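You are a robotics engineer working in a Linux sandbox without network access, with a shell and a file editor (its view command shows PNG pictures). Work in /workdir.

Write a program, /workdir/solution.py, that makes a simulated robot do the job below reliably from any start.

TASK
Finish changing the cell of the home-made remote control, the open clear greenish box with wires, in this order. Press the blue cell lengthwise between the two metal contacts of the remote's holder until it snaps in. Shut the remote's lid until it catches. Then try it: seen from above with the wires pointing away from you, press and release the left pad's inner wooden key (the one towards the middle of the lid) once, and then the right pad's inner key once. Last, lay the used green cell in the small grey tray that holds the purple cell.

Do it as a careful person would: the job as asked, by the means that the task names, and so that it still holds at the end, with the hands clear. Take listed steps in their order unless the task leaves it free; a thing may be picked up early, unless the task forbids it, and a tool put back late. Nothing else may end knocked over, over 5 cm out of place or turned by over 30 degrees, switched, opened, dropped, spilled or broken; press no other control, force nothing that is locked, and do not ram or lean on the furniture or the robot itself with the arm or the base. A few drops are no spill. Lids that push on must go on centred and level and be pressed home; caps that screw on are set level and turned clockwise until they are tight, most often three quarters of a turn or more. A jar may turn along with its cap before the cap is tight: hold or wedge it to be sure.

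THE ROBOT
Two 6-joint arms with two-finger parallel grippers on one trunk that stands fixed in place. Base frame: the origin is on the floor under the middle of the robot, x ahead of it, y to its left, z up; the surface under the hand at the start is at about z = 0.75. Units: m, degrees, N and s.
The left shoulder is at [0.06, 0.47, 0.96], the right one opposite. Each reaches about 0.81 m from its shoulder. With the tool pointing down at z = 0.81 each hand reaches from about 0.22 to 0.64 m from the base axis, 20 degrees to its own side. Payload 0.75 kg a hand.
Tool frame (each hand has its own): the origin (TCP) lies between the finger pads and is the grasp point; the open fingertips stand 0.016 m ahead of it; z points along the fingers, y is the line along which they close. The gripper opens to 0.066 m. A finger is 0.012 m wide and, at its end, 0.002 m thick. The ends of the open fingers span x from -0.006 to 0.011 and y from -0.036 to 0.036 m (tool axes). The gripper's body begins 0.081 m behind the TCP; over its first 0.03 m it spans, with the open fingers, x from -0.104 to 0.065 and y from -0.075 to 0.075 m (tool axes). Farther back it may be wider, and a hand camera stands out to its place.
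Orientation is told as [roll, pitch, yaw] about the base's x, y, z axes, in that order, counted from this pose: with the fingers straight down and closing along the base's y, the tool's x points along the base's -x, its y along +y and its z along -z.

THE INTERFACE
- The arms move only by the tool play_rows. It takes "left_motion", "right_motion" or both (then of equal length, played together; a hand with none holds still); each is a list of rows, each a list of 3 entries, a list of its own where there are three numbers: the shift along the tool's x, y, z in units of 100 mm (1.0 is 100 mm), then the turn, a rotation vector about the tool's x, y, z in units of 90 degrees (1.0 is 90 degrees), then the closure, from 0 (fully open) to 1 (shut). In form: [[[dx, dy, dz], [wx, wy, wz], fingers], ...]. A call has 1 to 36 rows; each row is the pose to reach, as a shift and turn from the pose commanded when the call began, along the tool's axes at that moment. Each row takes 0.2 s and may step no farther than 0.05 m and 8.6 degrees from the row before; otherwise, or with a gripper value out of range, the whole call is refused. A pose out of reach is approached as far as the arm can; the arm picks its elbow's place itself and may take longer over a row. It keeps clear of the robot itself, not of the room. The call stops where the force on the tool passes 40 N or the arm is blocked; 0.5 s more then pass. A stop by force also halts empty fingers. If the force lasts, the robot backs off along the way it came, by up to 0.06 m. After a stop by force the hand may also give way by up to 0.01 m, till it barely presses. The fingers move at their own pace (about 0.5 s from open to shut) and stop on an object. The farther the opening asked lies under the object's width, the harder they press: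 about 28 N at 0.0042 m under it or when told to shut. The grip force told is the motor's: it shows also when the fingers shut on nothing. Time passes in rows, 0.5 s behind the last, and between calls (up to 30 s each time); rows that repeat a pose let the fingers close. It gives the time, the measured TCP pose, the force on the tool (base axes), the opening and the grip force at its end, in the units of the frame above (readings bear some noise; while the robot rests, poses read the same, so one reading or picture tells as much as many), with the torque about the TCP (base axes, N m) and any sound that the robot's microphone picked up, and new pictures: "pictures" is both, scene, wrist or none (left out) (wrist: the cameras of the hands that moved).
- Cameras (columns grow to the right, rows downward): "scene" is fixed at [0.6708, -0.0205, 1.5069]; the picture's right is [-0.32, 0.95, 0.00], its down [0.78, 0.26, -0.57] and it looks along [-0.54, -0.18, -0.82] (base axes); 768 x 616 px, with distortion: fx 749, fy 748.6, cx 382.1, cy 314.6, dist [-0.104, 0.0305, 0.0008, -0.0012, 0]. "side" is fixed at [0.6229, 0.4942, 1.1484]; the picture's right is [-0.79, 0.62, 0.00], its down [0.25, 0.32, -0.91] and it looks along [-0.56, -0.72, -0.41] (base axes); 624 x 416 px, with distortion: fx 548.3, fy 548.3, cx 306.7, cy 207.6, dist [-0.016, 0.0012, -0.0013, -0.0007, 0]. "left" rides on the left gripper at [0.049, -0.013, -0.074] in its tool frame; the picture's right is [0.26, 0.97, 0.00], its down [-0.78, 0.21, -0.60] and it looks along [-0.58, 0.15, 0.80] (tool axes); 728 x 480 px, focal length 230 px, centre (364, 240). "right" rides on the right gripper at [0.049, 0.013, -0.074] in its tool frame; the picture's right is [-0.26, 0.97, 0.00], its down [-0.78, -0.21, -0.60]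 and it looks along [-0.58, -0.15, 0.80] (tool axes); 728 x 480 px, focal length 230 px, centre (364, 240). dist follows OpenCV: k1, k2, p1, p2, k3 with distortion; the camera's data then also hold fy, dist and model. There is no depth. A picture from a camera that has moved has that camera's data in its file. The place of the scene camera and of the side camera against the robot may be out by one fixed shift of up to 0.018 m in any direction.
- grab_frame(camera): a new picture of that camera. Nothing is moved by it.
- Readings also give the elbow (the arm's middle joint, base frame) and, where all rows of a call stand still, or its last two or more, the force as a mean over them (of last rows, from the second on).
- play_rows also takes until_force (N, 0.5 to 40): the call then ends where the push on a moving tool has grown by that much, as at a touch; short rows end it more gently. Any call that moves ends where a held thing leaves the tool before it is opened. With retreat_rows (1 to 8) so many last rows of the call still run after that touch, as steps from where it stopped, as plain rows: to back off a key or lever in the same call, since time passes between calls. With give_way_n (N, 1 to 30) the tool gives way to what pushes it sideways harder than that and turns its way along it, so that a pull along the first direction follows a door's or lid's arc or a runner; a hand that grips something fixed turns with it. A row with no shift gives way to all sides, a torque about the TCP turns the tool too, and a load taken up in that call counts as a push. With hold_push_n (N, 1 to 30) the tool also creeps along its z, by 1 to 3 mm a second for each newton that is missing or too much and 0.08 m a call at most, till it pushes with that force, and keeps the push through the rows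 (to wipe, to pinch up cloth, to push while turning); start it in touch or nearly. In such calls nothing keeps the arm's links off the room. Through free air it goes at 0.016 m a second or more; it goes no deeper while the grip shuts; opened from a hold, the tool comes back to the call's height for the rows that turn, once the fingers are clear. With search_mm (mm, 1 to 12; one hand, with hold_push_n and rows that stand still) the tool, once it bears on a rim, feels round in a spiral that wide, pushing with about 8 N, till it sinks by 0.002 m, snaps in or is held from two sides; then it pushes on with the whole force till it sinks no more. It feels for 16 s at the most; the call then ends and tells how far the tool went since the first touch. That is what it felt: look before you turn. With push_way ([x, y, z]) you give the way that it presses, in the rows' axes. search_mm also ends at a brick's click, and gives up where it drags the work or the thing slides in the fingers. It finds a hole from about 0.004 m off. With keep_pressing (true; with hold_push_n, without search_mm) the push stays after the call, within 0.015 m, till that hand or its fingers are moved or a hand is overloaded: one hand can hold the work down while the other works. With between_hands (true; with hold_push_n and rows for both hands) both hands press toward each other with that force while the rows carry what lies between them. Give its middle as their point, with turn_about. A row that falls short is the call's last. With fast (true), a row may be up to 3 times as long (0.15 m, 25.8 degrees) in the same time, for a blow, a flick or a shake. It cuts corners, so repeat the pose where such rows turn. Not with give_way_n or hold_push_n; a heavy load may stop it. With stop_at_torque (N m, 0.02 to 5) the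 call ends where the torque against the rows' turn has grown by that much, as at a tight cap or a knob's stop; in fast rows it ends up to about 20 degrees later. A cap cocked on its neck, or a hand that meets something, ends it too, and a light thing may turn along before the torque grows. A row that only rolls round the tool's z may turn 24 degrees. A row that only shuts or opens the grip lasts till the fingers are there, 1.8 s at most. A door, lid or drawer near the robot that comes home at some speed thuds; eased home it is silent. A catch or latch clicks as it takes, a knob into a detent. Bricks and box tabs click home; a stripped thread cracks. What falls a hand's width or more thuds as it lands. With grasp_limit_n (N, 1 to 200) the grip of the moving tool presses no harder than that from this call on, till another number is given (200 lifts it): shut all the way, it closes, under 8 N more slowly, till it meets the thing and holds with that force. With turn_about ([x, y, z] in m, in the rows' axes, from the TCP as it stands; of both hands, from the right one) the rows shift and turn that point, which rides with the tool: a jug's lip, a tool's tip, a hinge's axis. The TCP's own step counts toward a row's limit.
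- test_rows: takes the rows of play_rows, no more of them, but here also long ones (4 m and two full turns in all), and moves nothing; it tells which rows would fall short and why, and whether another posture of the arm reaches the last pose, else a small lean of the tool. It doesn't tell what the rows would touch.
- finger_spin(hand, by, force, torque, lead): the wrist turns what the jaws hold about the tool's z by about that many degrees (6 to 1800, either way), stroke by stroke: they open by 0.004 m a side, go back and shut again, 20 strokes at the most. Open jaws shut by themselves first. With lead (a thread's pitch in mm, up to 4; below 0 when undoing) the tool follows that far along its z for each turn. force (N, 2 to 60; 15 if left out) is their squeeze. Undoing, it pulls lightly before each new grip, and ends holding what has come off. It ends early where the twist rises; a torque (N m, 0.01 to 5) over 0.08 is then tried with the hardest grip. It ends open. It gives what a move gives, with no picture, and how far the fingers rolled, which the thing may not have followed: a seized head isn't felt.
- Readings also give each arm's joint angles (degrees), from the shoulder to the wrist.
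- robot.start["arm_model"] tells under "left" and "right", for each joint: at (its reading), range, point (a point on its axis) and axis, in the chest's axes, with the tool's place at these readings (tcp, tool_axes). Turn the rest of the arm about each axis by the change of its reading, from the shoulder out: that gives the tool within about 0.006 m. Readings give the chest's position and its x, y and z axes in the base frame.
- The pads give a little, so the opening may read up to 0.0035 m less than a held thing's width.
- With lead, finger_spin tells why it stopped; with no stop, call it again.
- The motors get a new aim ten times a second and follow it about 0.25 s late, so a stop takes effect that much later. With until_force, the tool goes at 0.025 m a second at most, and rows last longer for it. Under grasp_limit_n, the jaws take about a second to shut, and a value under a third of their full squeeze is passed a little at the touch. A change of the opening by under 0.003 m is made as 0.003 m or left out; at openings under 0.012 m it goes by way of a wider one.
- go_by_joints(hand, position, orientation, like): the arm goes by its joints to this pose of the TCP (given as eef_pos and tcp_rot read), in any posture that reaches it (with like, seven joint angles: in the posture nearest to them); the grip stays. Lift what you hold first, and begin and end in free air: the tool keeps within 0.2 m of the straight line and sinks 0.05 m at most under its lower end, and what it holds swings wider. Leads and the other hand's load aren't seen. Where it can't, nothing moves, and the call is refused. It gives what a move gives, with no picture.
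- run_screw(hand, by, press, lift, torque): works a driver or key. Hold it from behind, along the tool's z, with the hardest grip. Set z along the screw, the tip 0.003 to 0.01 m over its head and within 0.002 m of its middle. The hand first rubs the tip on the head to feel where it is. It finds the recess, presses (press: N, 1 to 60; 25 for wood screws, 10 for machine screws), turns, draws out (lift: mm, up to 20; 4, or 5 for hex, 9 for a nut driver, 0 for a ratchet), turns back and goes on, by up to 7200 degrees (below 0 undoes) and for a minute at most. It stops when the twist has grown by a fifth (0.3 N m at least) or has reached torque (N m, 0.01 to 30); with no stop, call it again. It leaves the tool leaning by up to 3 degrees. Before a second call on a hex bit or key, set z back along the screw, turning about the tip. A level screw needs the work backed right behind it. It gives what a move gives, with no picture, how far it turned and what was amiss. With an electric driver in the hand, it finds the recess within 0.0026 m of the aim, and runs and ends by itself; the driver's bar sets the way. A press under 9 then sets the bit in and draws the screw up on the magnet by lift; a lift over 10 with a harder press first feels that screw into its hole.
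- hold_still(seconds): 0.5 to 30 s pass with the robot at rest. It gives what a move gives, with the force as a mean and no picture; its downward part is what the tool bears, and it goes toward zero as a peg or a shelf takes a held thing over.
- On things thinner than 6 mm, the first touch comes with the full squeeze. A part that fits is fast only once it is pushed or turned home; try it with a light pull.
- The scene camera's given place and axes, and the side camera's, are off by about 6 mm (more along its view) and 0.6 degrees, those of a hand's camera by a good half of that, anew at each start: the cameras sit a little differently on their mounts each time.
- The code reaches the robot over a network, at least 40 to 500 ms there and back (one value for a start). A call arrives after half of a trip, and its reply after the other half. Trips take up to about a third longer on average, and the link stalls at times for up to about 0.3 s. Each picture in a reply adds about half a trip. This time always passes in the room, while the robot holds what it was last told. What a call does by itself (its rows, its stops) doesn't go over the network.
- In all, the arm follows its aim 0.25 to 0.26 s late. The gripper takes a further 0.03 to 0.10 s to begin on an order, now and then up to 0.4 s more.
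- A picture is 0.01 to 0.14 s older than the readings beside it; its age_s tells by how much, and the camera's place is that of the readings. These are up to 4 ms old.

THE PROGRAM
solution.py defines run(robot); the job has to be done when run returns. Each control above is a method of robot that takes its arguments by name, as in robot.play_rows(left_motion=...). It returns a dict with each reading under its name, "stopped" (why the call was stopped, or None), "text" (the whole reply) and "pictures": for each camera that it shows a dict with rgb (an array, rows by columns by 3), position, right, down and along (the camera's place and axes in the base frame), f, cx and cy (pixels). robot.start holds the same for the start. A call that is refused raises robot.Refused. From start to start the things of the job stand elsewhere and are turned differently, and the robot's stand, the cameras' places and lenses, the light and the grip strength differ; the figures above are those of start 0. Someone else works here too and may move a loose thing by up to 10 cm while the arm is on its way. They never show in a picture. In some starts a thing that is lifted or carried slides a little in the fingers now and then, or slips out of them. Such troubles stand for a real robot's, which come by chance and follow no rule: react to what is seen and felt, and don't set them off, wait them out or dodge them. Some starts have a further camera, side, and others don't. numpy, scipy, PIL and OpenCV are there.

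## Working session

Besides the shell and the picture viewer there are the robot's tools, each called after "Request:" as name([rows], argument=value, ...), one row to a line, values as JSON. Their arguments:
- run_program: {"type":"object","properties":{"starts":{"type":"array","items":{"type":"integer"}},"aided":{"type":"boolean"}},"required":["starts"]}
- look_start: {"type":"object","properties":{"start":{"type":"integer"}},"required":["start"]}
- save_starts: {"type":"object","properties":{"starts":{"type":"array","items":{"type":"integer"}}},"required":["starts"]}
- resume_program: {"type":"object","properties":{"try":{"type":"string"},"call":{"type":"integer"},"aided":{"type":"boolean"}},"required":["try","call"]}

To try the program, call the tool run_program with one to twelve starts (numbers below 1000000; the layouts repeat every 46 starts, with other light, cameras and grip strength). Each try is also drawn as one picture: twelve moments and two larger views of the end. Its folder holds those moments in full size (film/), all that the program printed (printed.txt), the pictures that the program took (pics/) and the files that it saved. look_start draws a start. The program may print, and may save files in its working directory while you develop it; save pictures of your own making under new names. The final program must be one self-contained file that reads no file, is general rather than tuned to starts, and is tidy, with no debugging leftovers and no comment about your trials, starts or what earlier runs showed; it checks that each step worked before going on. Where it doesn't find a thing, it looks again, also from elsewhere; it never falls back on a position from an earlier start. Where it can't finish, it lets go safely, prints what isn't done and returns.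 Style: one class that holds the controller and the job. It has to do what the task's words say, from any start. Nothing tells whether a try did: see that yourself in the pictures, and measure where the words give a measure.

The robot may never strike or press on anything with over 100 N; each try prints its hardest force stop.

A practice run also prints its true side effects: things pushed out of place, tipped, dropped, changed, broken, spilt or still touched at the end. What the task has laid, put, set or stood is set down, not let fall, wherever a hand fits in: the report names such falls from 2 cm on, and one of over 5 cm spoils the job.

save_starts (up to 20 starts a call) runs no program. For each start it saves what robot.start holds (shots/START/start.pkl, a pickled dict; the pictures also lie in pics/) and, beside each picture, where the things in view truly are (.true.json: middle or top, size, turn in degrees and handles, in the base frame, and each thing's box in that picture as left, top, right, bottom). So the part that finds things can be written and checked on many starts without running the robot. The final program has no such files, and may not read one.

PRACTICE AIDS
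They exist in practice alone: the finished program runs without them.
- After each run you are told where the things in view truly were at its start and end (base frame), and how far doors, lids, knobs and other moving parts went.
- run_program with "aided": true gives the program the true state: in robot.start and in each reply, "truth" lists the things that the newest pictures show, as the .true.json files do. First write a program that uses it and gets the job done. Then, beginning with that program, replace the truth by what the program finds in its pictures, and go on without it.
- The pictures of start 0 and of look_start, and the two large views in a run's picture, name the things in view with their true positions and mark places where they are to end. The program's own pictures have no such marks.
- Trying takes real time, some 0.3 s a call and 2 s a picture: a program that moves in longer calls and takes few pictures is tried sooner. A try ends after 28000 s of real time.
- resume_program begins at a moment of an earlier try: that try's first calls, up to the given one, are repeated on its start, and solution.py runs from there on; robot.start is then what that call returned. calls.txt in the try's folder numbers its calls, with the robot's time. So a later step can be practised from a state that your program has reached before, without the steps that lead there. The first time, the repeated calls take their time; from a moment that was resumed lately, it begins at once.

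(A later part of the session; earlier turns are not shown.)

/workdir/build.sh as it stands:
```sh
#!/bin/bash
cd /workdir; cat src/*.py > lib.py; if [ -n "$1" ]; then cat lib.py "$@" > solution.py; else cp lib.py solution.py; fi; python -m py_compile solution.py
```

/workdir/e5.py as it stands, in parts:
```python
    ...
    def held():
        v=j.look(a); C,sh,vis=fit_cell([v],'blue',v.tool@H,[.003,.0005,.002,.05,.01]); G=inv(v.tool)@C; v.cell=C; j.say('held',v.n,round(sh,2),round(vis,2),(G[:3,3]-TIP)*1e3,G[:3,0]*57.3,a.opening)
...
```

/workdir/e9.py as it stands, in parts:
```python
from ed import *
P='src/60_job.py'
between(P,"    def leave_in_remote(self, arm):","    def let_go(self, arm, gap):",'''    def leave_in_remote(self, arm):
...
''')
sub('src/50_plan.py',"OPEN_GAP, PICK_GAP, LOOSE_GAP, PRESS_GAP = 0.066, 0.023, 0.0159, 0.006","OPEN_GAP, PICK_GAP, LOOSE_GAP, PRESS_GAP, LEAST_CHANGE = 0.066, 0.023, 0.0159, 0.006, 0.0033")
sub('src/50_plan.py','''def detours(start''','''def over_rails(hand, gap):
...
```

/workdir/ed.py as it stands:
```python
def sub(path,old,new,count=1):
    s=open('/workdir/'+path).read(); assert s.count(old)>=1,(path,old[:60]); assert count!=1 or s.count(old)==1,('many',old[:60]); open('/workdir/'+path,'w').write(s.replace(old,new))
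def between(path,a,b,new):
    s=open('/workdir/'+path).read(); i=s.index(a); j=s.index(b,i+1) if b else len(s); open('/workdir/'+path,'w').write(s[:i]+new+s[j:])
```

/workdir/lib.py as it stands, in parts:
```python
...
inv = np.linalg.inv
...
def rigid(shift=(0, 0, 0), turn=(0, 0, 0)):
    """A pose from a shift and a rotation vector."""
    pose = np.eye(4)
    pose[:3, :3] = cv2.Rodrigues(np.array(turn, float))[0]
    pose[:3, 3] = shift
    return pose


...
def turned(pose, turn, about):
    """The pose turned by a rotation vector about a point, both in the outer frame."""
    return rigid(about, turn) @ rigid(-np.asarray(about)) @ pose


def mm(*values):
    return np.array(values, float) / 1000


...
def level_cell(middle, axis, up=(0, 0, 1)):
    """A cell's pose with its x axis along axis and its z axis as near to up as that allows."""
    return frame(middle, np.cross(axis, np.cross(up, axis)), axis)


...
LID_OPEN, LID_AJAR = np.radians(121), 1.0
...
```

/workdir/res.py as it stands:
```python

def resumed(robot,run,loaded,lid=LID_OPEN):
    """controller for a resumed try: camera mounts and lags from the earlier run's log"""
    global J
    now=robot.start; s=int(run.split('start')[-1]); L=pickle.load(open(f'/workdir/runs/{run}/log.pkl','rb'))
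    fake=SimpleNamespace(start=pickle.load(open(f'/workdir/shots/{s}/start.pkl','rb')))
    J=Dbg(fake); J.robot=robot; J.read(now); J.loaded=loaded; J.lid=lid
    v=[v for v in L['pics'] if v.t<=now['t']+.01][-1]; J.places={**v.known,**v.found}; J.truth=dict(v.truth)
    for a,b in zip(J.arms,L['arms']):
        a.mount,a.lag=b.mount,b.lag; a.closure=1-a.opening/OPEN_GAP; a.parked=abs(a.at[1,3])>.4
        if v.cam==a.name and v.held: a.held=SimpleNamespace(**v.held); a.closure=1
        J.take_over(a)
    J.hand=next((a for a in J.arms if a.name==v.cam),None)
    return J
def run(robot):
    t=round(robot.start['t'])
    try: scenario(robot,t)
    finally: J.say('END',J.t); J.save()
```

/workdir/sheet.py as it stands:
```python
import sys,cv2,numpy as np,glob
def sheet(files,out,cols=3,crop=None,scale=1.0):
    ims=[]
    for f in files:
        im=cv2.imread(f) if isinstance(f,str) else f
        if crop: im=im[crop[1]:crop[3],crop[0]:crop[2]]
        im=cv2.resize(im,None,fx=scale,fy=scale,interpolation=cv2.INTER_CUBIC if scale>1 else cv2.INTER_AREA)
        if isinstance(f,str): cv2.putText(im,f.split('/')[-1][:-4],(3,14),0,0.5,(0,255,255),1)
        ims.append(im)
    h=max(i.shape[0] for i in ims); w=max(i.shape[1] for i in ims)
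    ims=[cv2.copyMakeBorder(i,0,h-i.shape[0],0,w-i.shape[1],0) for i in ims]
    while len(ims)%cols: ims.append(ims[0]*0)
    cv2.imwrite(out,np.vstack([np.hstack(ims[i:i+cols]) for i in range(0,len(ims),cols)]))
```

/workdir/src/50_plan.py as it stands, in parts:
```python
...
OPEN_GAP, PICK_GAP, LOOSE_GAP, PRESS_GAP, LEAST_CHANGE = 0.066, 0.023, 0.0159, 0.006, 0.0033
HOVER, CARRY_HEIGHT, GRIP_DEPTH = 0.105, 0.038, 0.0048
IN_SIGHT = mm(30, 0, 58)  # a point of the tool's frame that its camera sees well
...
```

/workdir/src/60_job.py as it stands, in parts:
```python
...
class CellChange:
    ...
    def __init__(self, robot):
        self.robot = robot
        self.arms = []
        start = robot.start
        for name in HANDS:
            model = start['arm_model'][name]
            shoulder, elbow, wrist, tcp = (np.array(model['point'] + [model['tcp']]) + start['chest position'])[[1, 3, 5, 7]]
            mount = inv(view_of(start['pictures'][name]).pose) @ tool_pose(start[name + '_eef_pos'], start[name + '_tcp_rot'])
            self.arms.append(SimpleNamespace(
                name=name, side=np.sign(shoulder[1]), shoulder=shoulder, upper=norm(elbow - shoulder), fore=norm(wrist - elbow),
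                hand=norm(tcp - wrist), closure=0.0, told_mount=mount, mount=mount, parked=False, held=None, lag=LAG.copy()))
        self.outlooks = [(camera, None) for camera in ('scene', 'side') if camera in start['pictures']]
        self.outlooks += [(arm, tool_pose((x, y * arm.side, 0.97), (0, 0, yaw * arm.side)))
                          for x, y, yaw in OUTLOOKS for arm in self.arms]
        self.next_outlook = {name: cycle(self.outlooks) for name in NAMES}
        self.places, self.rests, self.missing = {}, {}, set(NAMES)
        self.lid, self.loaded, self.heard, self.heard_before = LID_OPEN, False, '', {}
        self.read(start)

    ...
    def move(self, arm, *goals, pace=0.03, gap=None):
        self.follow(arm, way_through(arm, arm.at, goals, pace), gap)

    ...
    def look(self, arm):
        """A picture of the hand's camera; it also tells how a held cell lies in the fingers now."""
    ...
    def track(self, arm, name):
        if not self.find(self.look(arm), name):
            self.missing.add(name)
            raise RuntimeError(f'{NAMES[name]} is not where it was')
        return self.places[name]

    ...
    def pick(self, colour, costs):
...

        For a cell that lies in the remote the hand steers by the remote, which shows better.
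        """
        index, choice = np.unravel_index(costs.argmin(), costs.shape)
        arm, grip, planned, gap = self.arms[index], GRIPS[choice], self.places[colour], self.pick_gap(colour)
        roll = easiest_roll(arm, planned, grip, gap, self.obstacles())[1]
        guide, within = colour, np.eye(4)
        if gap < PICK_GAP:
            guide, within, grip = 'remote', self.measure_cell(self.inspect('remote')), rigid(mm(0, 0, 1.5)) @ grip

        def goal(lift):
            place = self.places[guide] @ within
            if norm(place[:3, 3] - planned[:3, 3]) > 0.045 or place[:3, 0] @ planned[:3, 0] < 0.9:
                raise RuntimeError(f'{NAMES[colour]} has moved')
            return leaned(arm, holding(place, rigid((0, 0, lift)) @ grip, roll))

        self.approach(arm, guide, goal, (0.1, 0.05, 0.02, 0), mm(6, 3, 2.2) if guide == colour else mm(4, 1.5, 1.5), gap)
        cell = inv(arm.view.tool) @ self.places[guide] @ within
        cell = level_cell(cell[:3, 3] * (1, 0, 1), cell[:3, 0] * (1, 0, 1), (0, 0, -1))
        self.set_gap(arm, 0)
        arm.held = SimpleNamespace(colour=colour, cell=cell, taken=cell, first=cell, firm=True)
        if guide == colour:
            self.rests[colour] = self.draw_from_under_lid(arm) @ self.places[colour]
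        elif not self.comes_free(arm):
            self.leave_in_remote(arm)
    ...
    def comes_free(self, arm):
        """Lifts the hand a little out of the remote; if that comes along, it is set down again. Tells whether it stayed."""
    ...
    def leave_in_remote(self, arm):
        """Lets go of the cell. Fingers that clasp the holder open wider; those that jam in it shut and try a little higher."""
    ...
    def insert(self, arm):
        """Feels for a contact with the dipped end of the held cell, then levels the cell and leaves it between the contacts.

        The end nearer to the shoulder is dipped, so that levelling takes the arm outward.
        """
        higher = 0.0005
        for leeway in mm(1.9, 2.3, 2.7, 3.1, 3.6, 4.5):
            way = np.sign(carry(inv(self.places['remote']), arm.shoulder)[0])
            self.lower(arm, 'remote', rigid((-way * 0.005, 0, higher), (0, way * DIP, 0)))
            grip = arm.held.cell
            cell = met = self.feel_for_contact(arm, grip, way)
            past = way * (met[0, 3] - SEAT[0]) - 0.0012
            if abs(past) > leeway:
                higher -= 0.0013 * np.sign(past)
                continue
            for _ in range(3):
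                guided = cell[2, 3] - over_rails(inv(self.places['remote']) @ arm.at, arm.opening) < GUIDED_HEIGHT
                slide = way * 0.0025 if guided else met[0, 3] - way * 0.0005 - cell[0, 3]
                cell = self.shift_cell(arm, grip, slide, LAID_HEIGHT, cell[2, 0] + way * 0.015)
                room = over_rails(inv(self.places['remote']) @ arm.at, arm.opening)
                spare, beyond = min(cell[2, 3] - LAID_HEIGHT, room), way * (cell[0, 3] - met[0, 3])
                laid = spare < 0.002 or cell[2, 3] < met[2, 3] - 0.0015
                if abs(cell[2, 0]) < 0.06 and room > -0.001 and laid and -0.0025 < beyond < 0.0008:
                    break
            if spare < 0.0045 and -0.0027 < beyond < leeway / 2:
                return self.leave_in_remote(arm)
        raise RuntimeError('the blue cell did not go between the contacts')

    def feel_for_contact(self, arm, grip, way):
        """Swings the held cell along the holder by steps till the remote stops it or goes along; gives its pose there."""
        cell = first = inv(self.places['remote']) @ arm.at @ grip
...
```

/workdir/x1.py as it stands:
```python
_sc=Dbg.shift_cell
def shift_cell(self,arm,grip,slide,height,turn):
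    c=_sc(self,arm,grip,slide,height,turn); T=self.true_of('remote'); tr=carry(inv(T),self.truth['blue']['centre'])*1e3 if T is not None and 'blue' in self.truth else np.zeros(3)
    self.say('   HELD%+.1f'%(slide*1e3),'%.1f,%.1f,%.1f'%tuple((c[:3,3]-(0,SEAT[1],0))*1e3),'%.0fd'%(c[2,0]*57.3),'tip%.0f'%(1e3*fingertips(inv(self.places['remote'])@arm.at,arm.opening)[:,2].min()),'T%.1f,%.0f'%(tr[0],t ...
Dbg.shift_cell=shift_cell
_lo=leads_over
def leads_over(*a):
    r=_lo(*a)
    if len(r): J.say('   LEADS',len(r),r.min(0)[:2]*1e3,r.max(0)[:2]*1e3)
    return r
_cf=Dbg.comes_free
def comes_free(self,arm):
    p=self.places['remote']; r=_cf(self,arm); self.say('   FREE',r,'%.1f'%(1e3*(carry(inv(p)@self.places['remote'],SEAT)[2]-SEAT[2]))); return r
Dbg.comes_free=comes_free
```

```bash
cd /workdir; cat > /tmp/e.py <<'E'
import sys; sys.path.insert(0,'/workdir')
from ed import *
sub('src/50_plan.py','0.105, 0.038, 0.0048','0.105, 0.038, 0.0042')
sub('src/60_job.py','rigid(mm(0, 0, 1.5)) @ grip','rigid(mm(0, 0, 0.9)) @ grip')
sub('src/60_job.py','mm(6, 3, 2.2) if guide','mm(6, 3, 1.8) if guide')
E
python /tmp/e.py
cat > x25.py <<'E'

def scenario(robot,t):
    J=resumed(robot,'055_start63',False); arm=J.hand; arm.closure=1; J.moving='blue'
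    within=level_cell(mm(-0.8,-22.2,14.5),(1,0,0))@rigid(turn=(0,np.radians(12.5),0))
    cell=inv(arm.at)@J.places['remote']@within
    cell = level_cell(cell[:3, 3] * (1, 0, 1), cell[:3, 0] * (1, 0, 1), (0, 0, -1))
    arm.held = SimpleNamespace(colour='blue', cell=cell, taken=cell, first=cell, firm=True)
    J.look(arm)
    cell=arm.at@arm.held.cell
    low=-np.sign(cell[2,0])*cell[:3,0]
    for k in range(2):
        goal=rigid((0,0,-0.002))@turned(arm.at,0.12*np.cross((0,0,1),low),cell[:3,3]+0.022*low)
        J.move(arm,goal,pace=0.003); J.track(arm,'remote')
    J.comes_free(arm); J.look(arm)
E
./build.sh dbg.py res.py x25.py
```

```text
(no output)
```

Request:
save_starts(starts=[63])

```text
shots/63: start.pkl, pics/000_scene.true.json, pics/000_right.true.json, pics/000_left.true.json, pics/000_side.true.json
```

Request:
resume_program(try="055_start63", call=98, aided=true)

```text
start 63: the program ran to its end; ended at 163 s after 11 calls; force stops 0; side effects: cell blue is still touched; picture: runs/057_start63/film.png
truly, at the start (base frame, m): remote control middle [0.428, 0.038, 0.76], turned 9.0 degrees; remote control lid middle [0.436, -0.023, 0.792], turned to 120.2 degrees (shut 0.0, open 125.0); left pad inner key middle [0.42, -0.033, 0.795], slid to -0.0 (shut 0.0, open 0.002); right pad inner key middle [0.46, -0.028, 0.797], slid to -0.0 (shut 0.0, open 0.002); lithium cell middle [0.28, 0.076, 0.757], turned 19.0 degrees; cell tray top [0.34, 0.15, 0.753], turned -90.0 degrees; lithium cell middle [0.364, 0.15, 0.761], turned -89.0 degrees; cell tray middle [0.34, 0.15, 0.757], turned -90.0 degrees; far small motor middle [0.426, 0.131, 0.758], turned -173.0 degrees; far small motor flag middle [0.426, 0.126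, 0.758], turned to 0.0 degrees (shut 0.0, open 360.0); left pad forward key middle [0.408, -0.042, 0.808], slid to -0.0 (shut 0.0, open 0.002); far gear motor middle [0.444, 0.143, 0.755], turned 179.0 degrees; left pad outer key middle [0.392, -0.038, 0.797], slid to -0.0 (shut 0.0, open 0.002); green and black wire middle [0.444, 0.151, 0.754]; blue and red wire middle [0.444, 0.154, 0.754]; green and black wire middle [0.456, 0.188, 0.754]
truly, at the end (base frame, m): remote control middle [0.413, 0.045, 0.76], turned 10.0 degrees; remote control lid middle [0.423, -0.017, 0.791], turned to 123.8 degrees (shut 0.0, open 125.0); left pad inner key middle [0.407, -0.028, 0.793], slid to -0.0 (shut 0.0, open 0.002); right pad inner key middle [0.447, -0.022, 0.795], slid to -0.0 (shut 0.0, open 0.002); lithium cell middle [0.28, 0.076, 0.757], turned 19.0 degrees; cell tray top [0.34, 0.15, 0.753], turned -90.0 degrees; lithium cell middle [0.418, 0.025, 0.769], turned 10.0 degrees; right pad inner switch plunger middle [0.433, 0.055, 0.764], slid to -0.0 (shut 0.0, open 0.001); right pad reverse switch plunger middle [0.448, 0.044, 0.764], slid to -0.0 (shut 0.0, open 0.001); right pad outer switch plunger middle [0.454, 0.059, 0.764], slid to -0.0 (shut 0.0, open 0.001); right pad reverse key middle [0.458, -0.012, 0.783], slid to -0.0 (shut 0.0, open 0.002); right pad forward switch plunger middle [0.444, 0.071, 0.764], slid to -0.0 (shut 0.0, open 0.001); left pad reverse key middle [0.392, -0.024, 0.783], slid to -0.0 (shut 0.0, open 0.002); right pad outer key middle [0.472, -0.017, 0.794], slid to -0.0 (shut 0.0, open 0.002); left pad forward key middle [0.396, -0.038, 0.805], slid to -0.0 (shut 0.0, open 0.002); right pad forward key middle [0.461, -0.027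, 0.806], slid to -0.0 (shut 0.0, open 0.002)
truly, parts that move: remote control lid turns from 0 (shut) to 125 (open) degrees: 120.2 at the start, 120.2 to 123.8 on the way, 123.8 at the end; left pad inner key slides from 0 (shut) to 2 (open) mm: -0 at the start, -0 to -0 on the way, -0 at the end; right pad inner key slides from 0 (shut) to 2 (open) mm: -0 at the start, -0 to -0 on the way, -0 at the end; far small motor flag turns from 0 (shut) to 360 (open) degrees: 0 at the start, 0 to 0 on the way, 0 at the end; left pad forward key slides from 0 (shut) to 2 (open) mm: -0 at the start, -0 to -0 on the way, -0 at the end; left pad outer key slides from 0 (shut) to 2 (open) mm: -0 at the start, -0 to -0 on the way, -0 at the end; left pad reverse key slides from 0 (shut) to 2 (open) mm: -0 at the start, -0 to -0 on the way, -0 at the end; right pad forward key slides from 0 (shut) to 2 (open) mm: -0 at the start, -0 to -0 on the way, -0 at the end
```

```bash
cd /workdir; cat runs/057_start63/log.txt | cut -c1-220; cat show.py; python show.py 057_start63 0 1 2 3 4
```

```text
   1 left remote [0.81, 0.74] 0.9s at[419.5  41.7 748. ] vs true[ 1.5  3.7 -2. ] tip[  0.1 -21.4  14.6] cell[ -0.2 -21.5  16.3] [ -0.6 -18.3] true[ -0.1 -22.2  16. ] lid 123 rc [418  38] 8
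  !! 158.4 None {'left hand out of reach, approached as far as the arm can': 'row 2 (row 2: joint 2 at its end (1 is at the shoulder); short by 0.002 m and 3.0 degrees)'}
     move left 159.3 2 err [-4.1  0.1 -2.1] str 1.005 lean 21
   2 left remote [0.61] 0.1s d[-1.9  2.1 -0.8] tip[ -1.3 -21.5  13.8] cell[ -2.4 -21.5  16.5] [ -0.8 -19. ] true[ -0.9 -21.1  16. ] lid 123 rc [416  39] 8
     move left 161.8 4 err [-3.6  3.5 -9. ] str 0.987 lean 18
   3 left remote [0.61] 0.2s d[-2.8  5.7 -5. ] tip[  0.5 -20.7  17.1] cell[ -0.6 -20.4  20.1] [ -1.8 -19.4] true[  1.5 -20.6  19. ] lid 124 rc [413  45] 10
END 161.8
from lib import *
import pickle,sys,glob
from sheet import sheet
np.set_printoptions(precision=1,suppress=True,linewidth=200)
def load(run):
    L=pickle.load(open((glob.glob(f'runs/{run}/log.pkl') or glob.glob(f'runs/{run}*/log.pkl'))[0],'rb'))
    for v in L['pics']:
        if v.rgb.ndim<3: v.rgb=cv2.imdecode(v.rgb,-1); v.free=cv2.imdecode(v.free,-1)
        v.rgb=v.rgb.astype(np.float32); v.free=v.free.astype(np.float32)
    return L
def pic(v,crop=None,k=2,cell=True,pts=None):
    x0,y0,x1,y1=crop or (0,0,*v.rgb.shape[1::-1]); x0=max(x0,0); y0=max(y0,0)
    im=cv2.resize(np.ascontiguousarray(v.rgb[y0:y1,x0:x1,::-1]).astype(np.uint8),None,fx=k,fy=k,interpolation=cv2.INTER_CUBIC)
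    P=[]
    if cell:
        for C in [c for n,c in getattr(v,'found',{}).items() if n in HUES]+([v.tool@v.inhand] if hasattr(v,'inhand') else []): P+=list(cell_outline(v,inv(v.pose)@C)[0])
        for n,T in getattr(v,'found',{}).items():
            if n not in HUES: P+=list(project(v,carry(inv(v.pose)@T,mm(*rim_of(-49.4,47.9,-36.9,32.6,14)) if n=='remote' else mm(*rim_of(-42,42,-37,37,14)))))
    if pts is not None: P+=list(project(v,carry(inv(v.pose),pts)))
    for p in P:
        ok=sample(v.free,p[None])[0]>.99
        cv2.circle(im,tuple(((p-[x0,y0]+.5)*k-.5).round().astype(int).tolist()),1,(0,255,255) if ok else (0,0,255),-1)
    cv2.putText(im,f'{v.n} {v.tag}',(3,14),0,.5,(255,255,255),1)
    return im
if __name__=='__main__':
    P=load(sys.argv[1])['pics']; ns=[int(a) for a in sys.argv[2:]]
    sheet([pic(P[n],(130,40,600,400) if P[n].cam in HANDS else None,1.1 if P[n].cam in HANDS else .66) for n in ns],'v/a.png',min(3,len(ns)))
```

View /workdir/v/a.png

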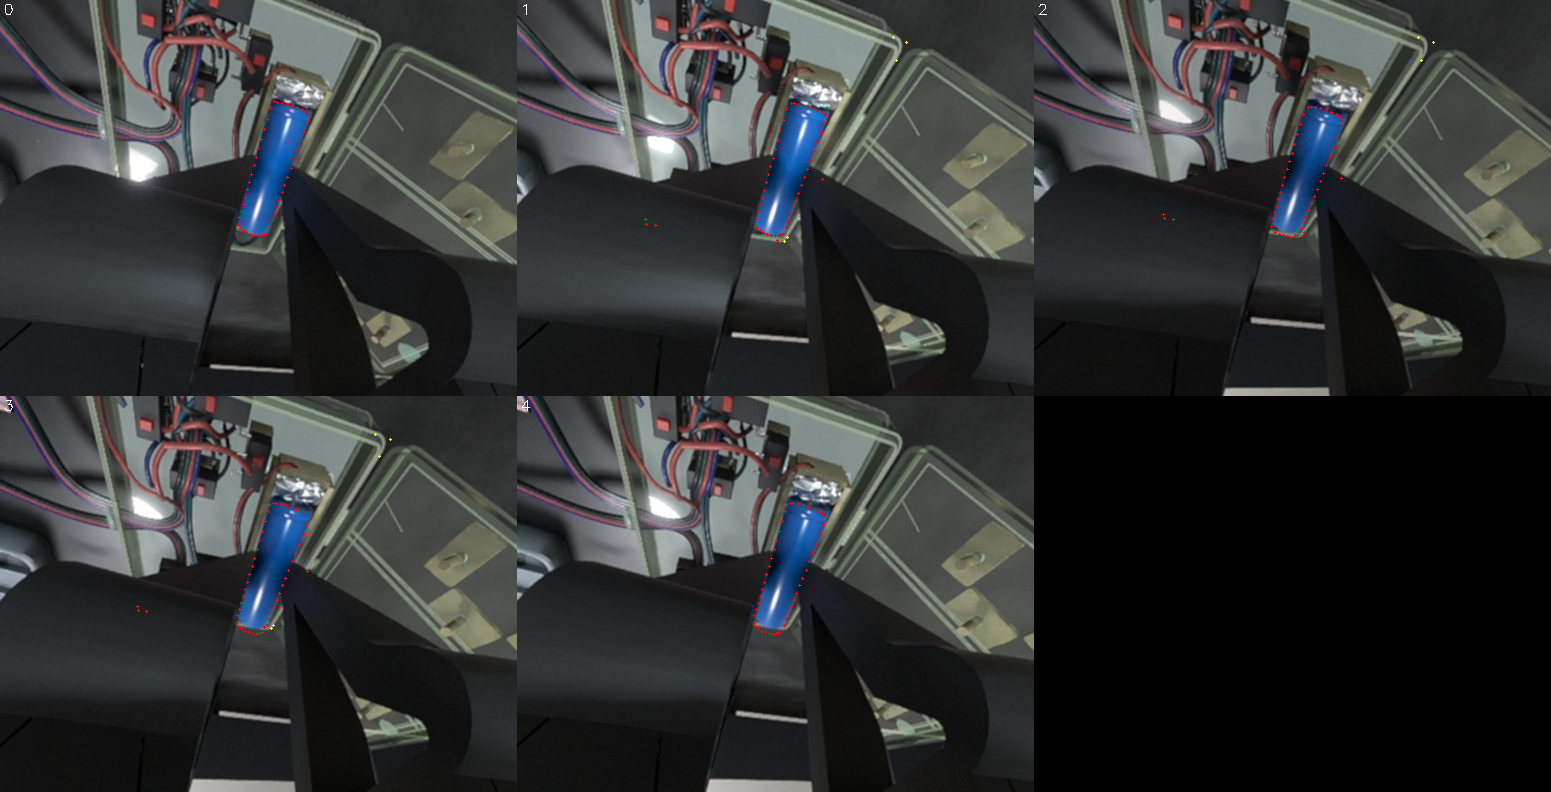

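```bash
cd /workdir; cat > /tmp/e.py <<'E'
import sys; sys.path.insert(0,'/workdir')
from ed import *
sub('src/60_job.py','''            if spare < 0.0045 and -0.0027 < beyond < leeway / 2:
                return self.leave_in_remote(arm)
''','''            if spare < 0.0045 and -0.0027 < beyond < leeway / 2:
                if cell[2, 3] < self.highest_release:
                    return self.leave_in_remote(arm)
                self.highest_release += 0.0008
                raise RuntimeError('the blue cell sits too high in the fingers to be let go')
''')
sub('src/60_job.py','''        self.lid, self.loaded, self.heard, self.heard_before = LID_OPEN, False, '', {}
''','''        self.lid, self.loaded, self.highest_release = LID_OPEN, False, 0.0202
        self.heard, self.heard_before = '', {}
''')
E
python /tmp/e.py; ./build.sh dbg.py x1.py
```

```text
(no output)
```

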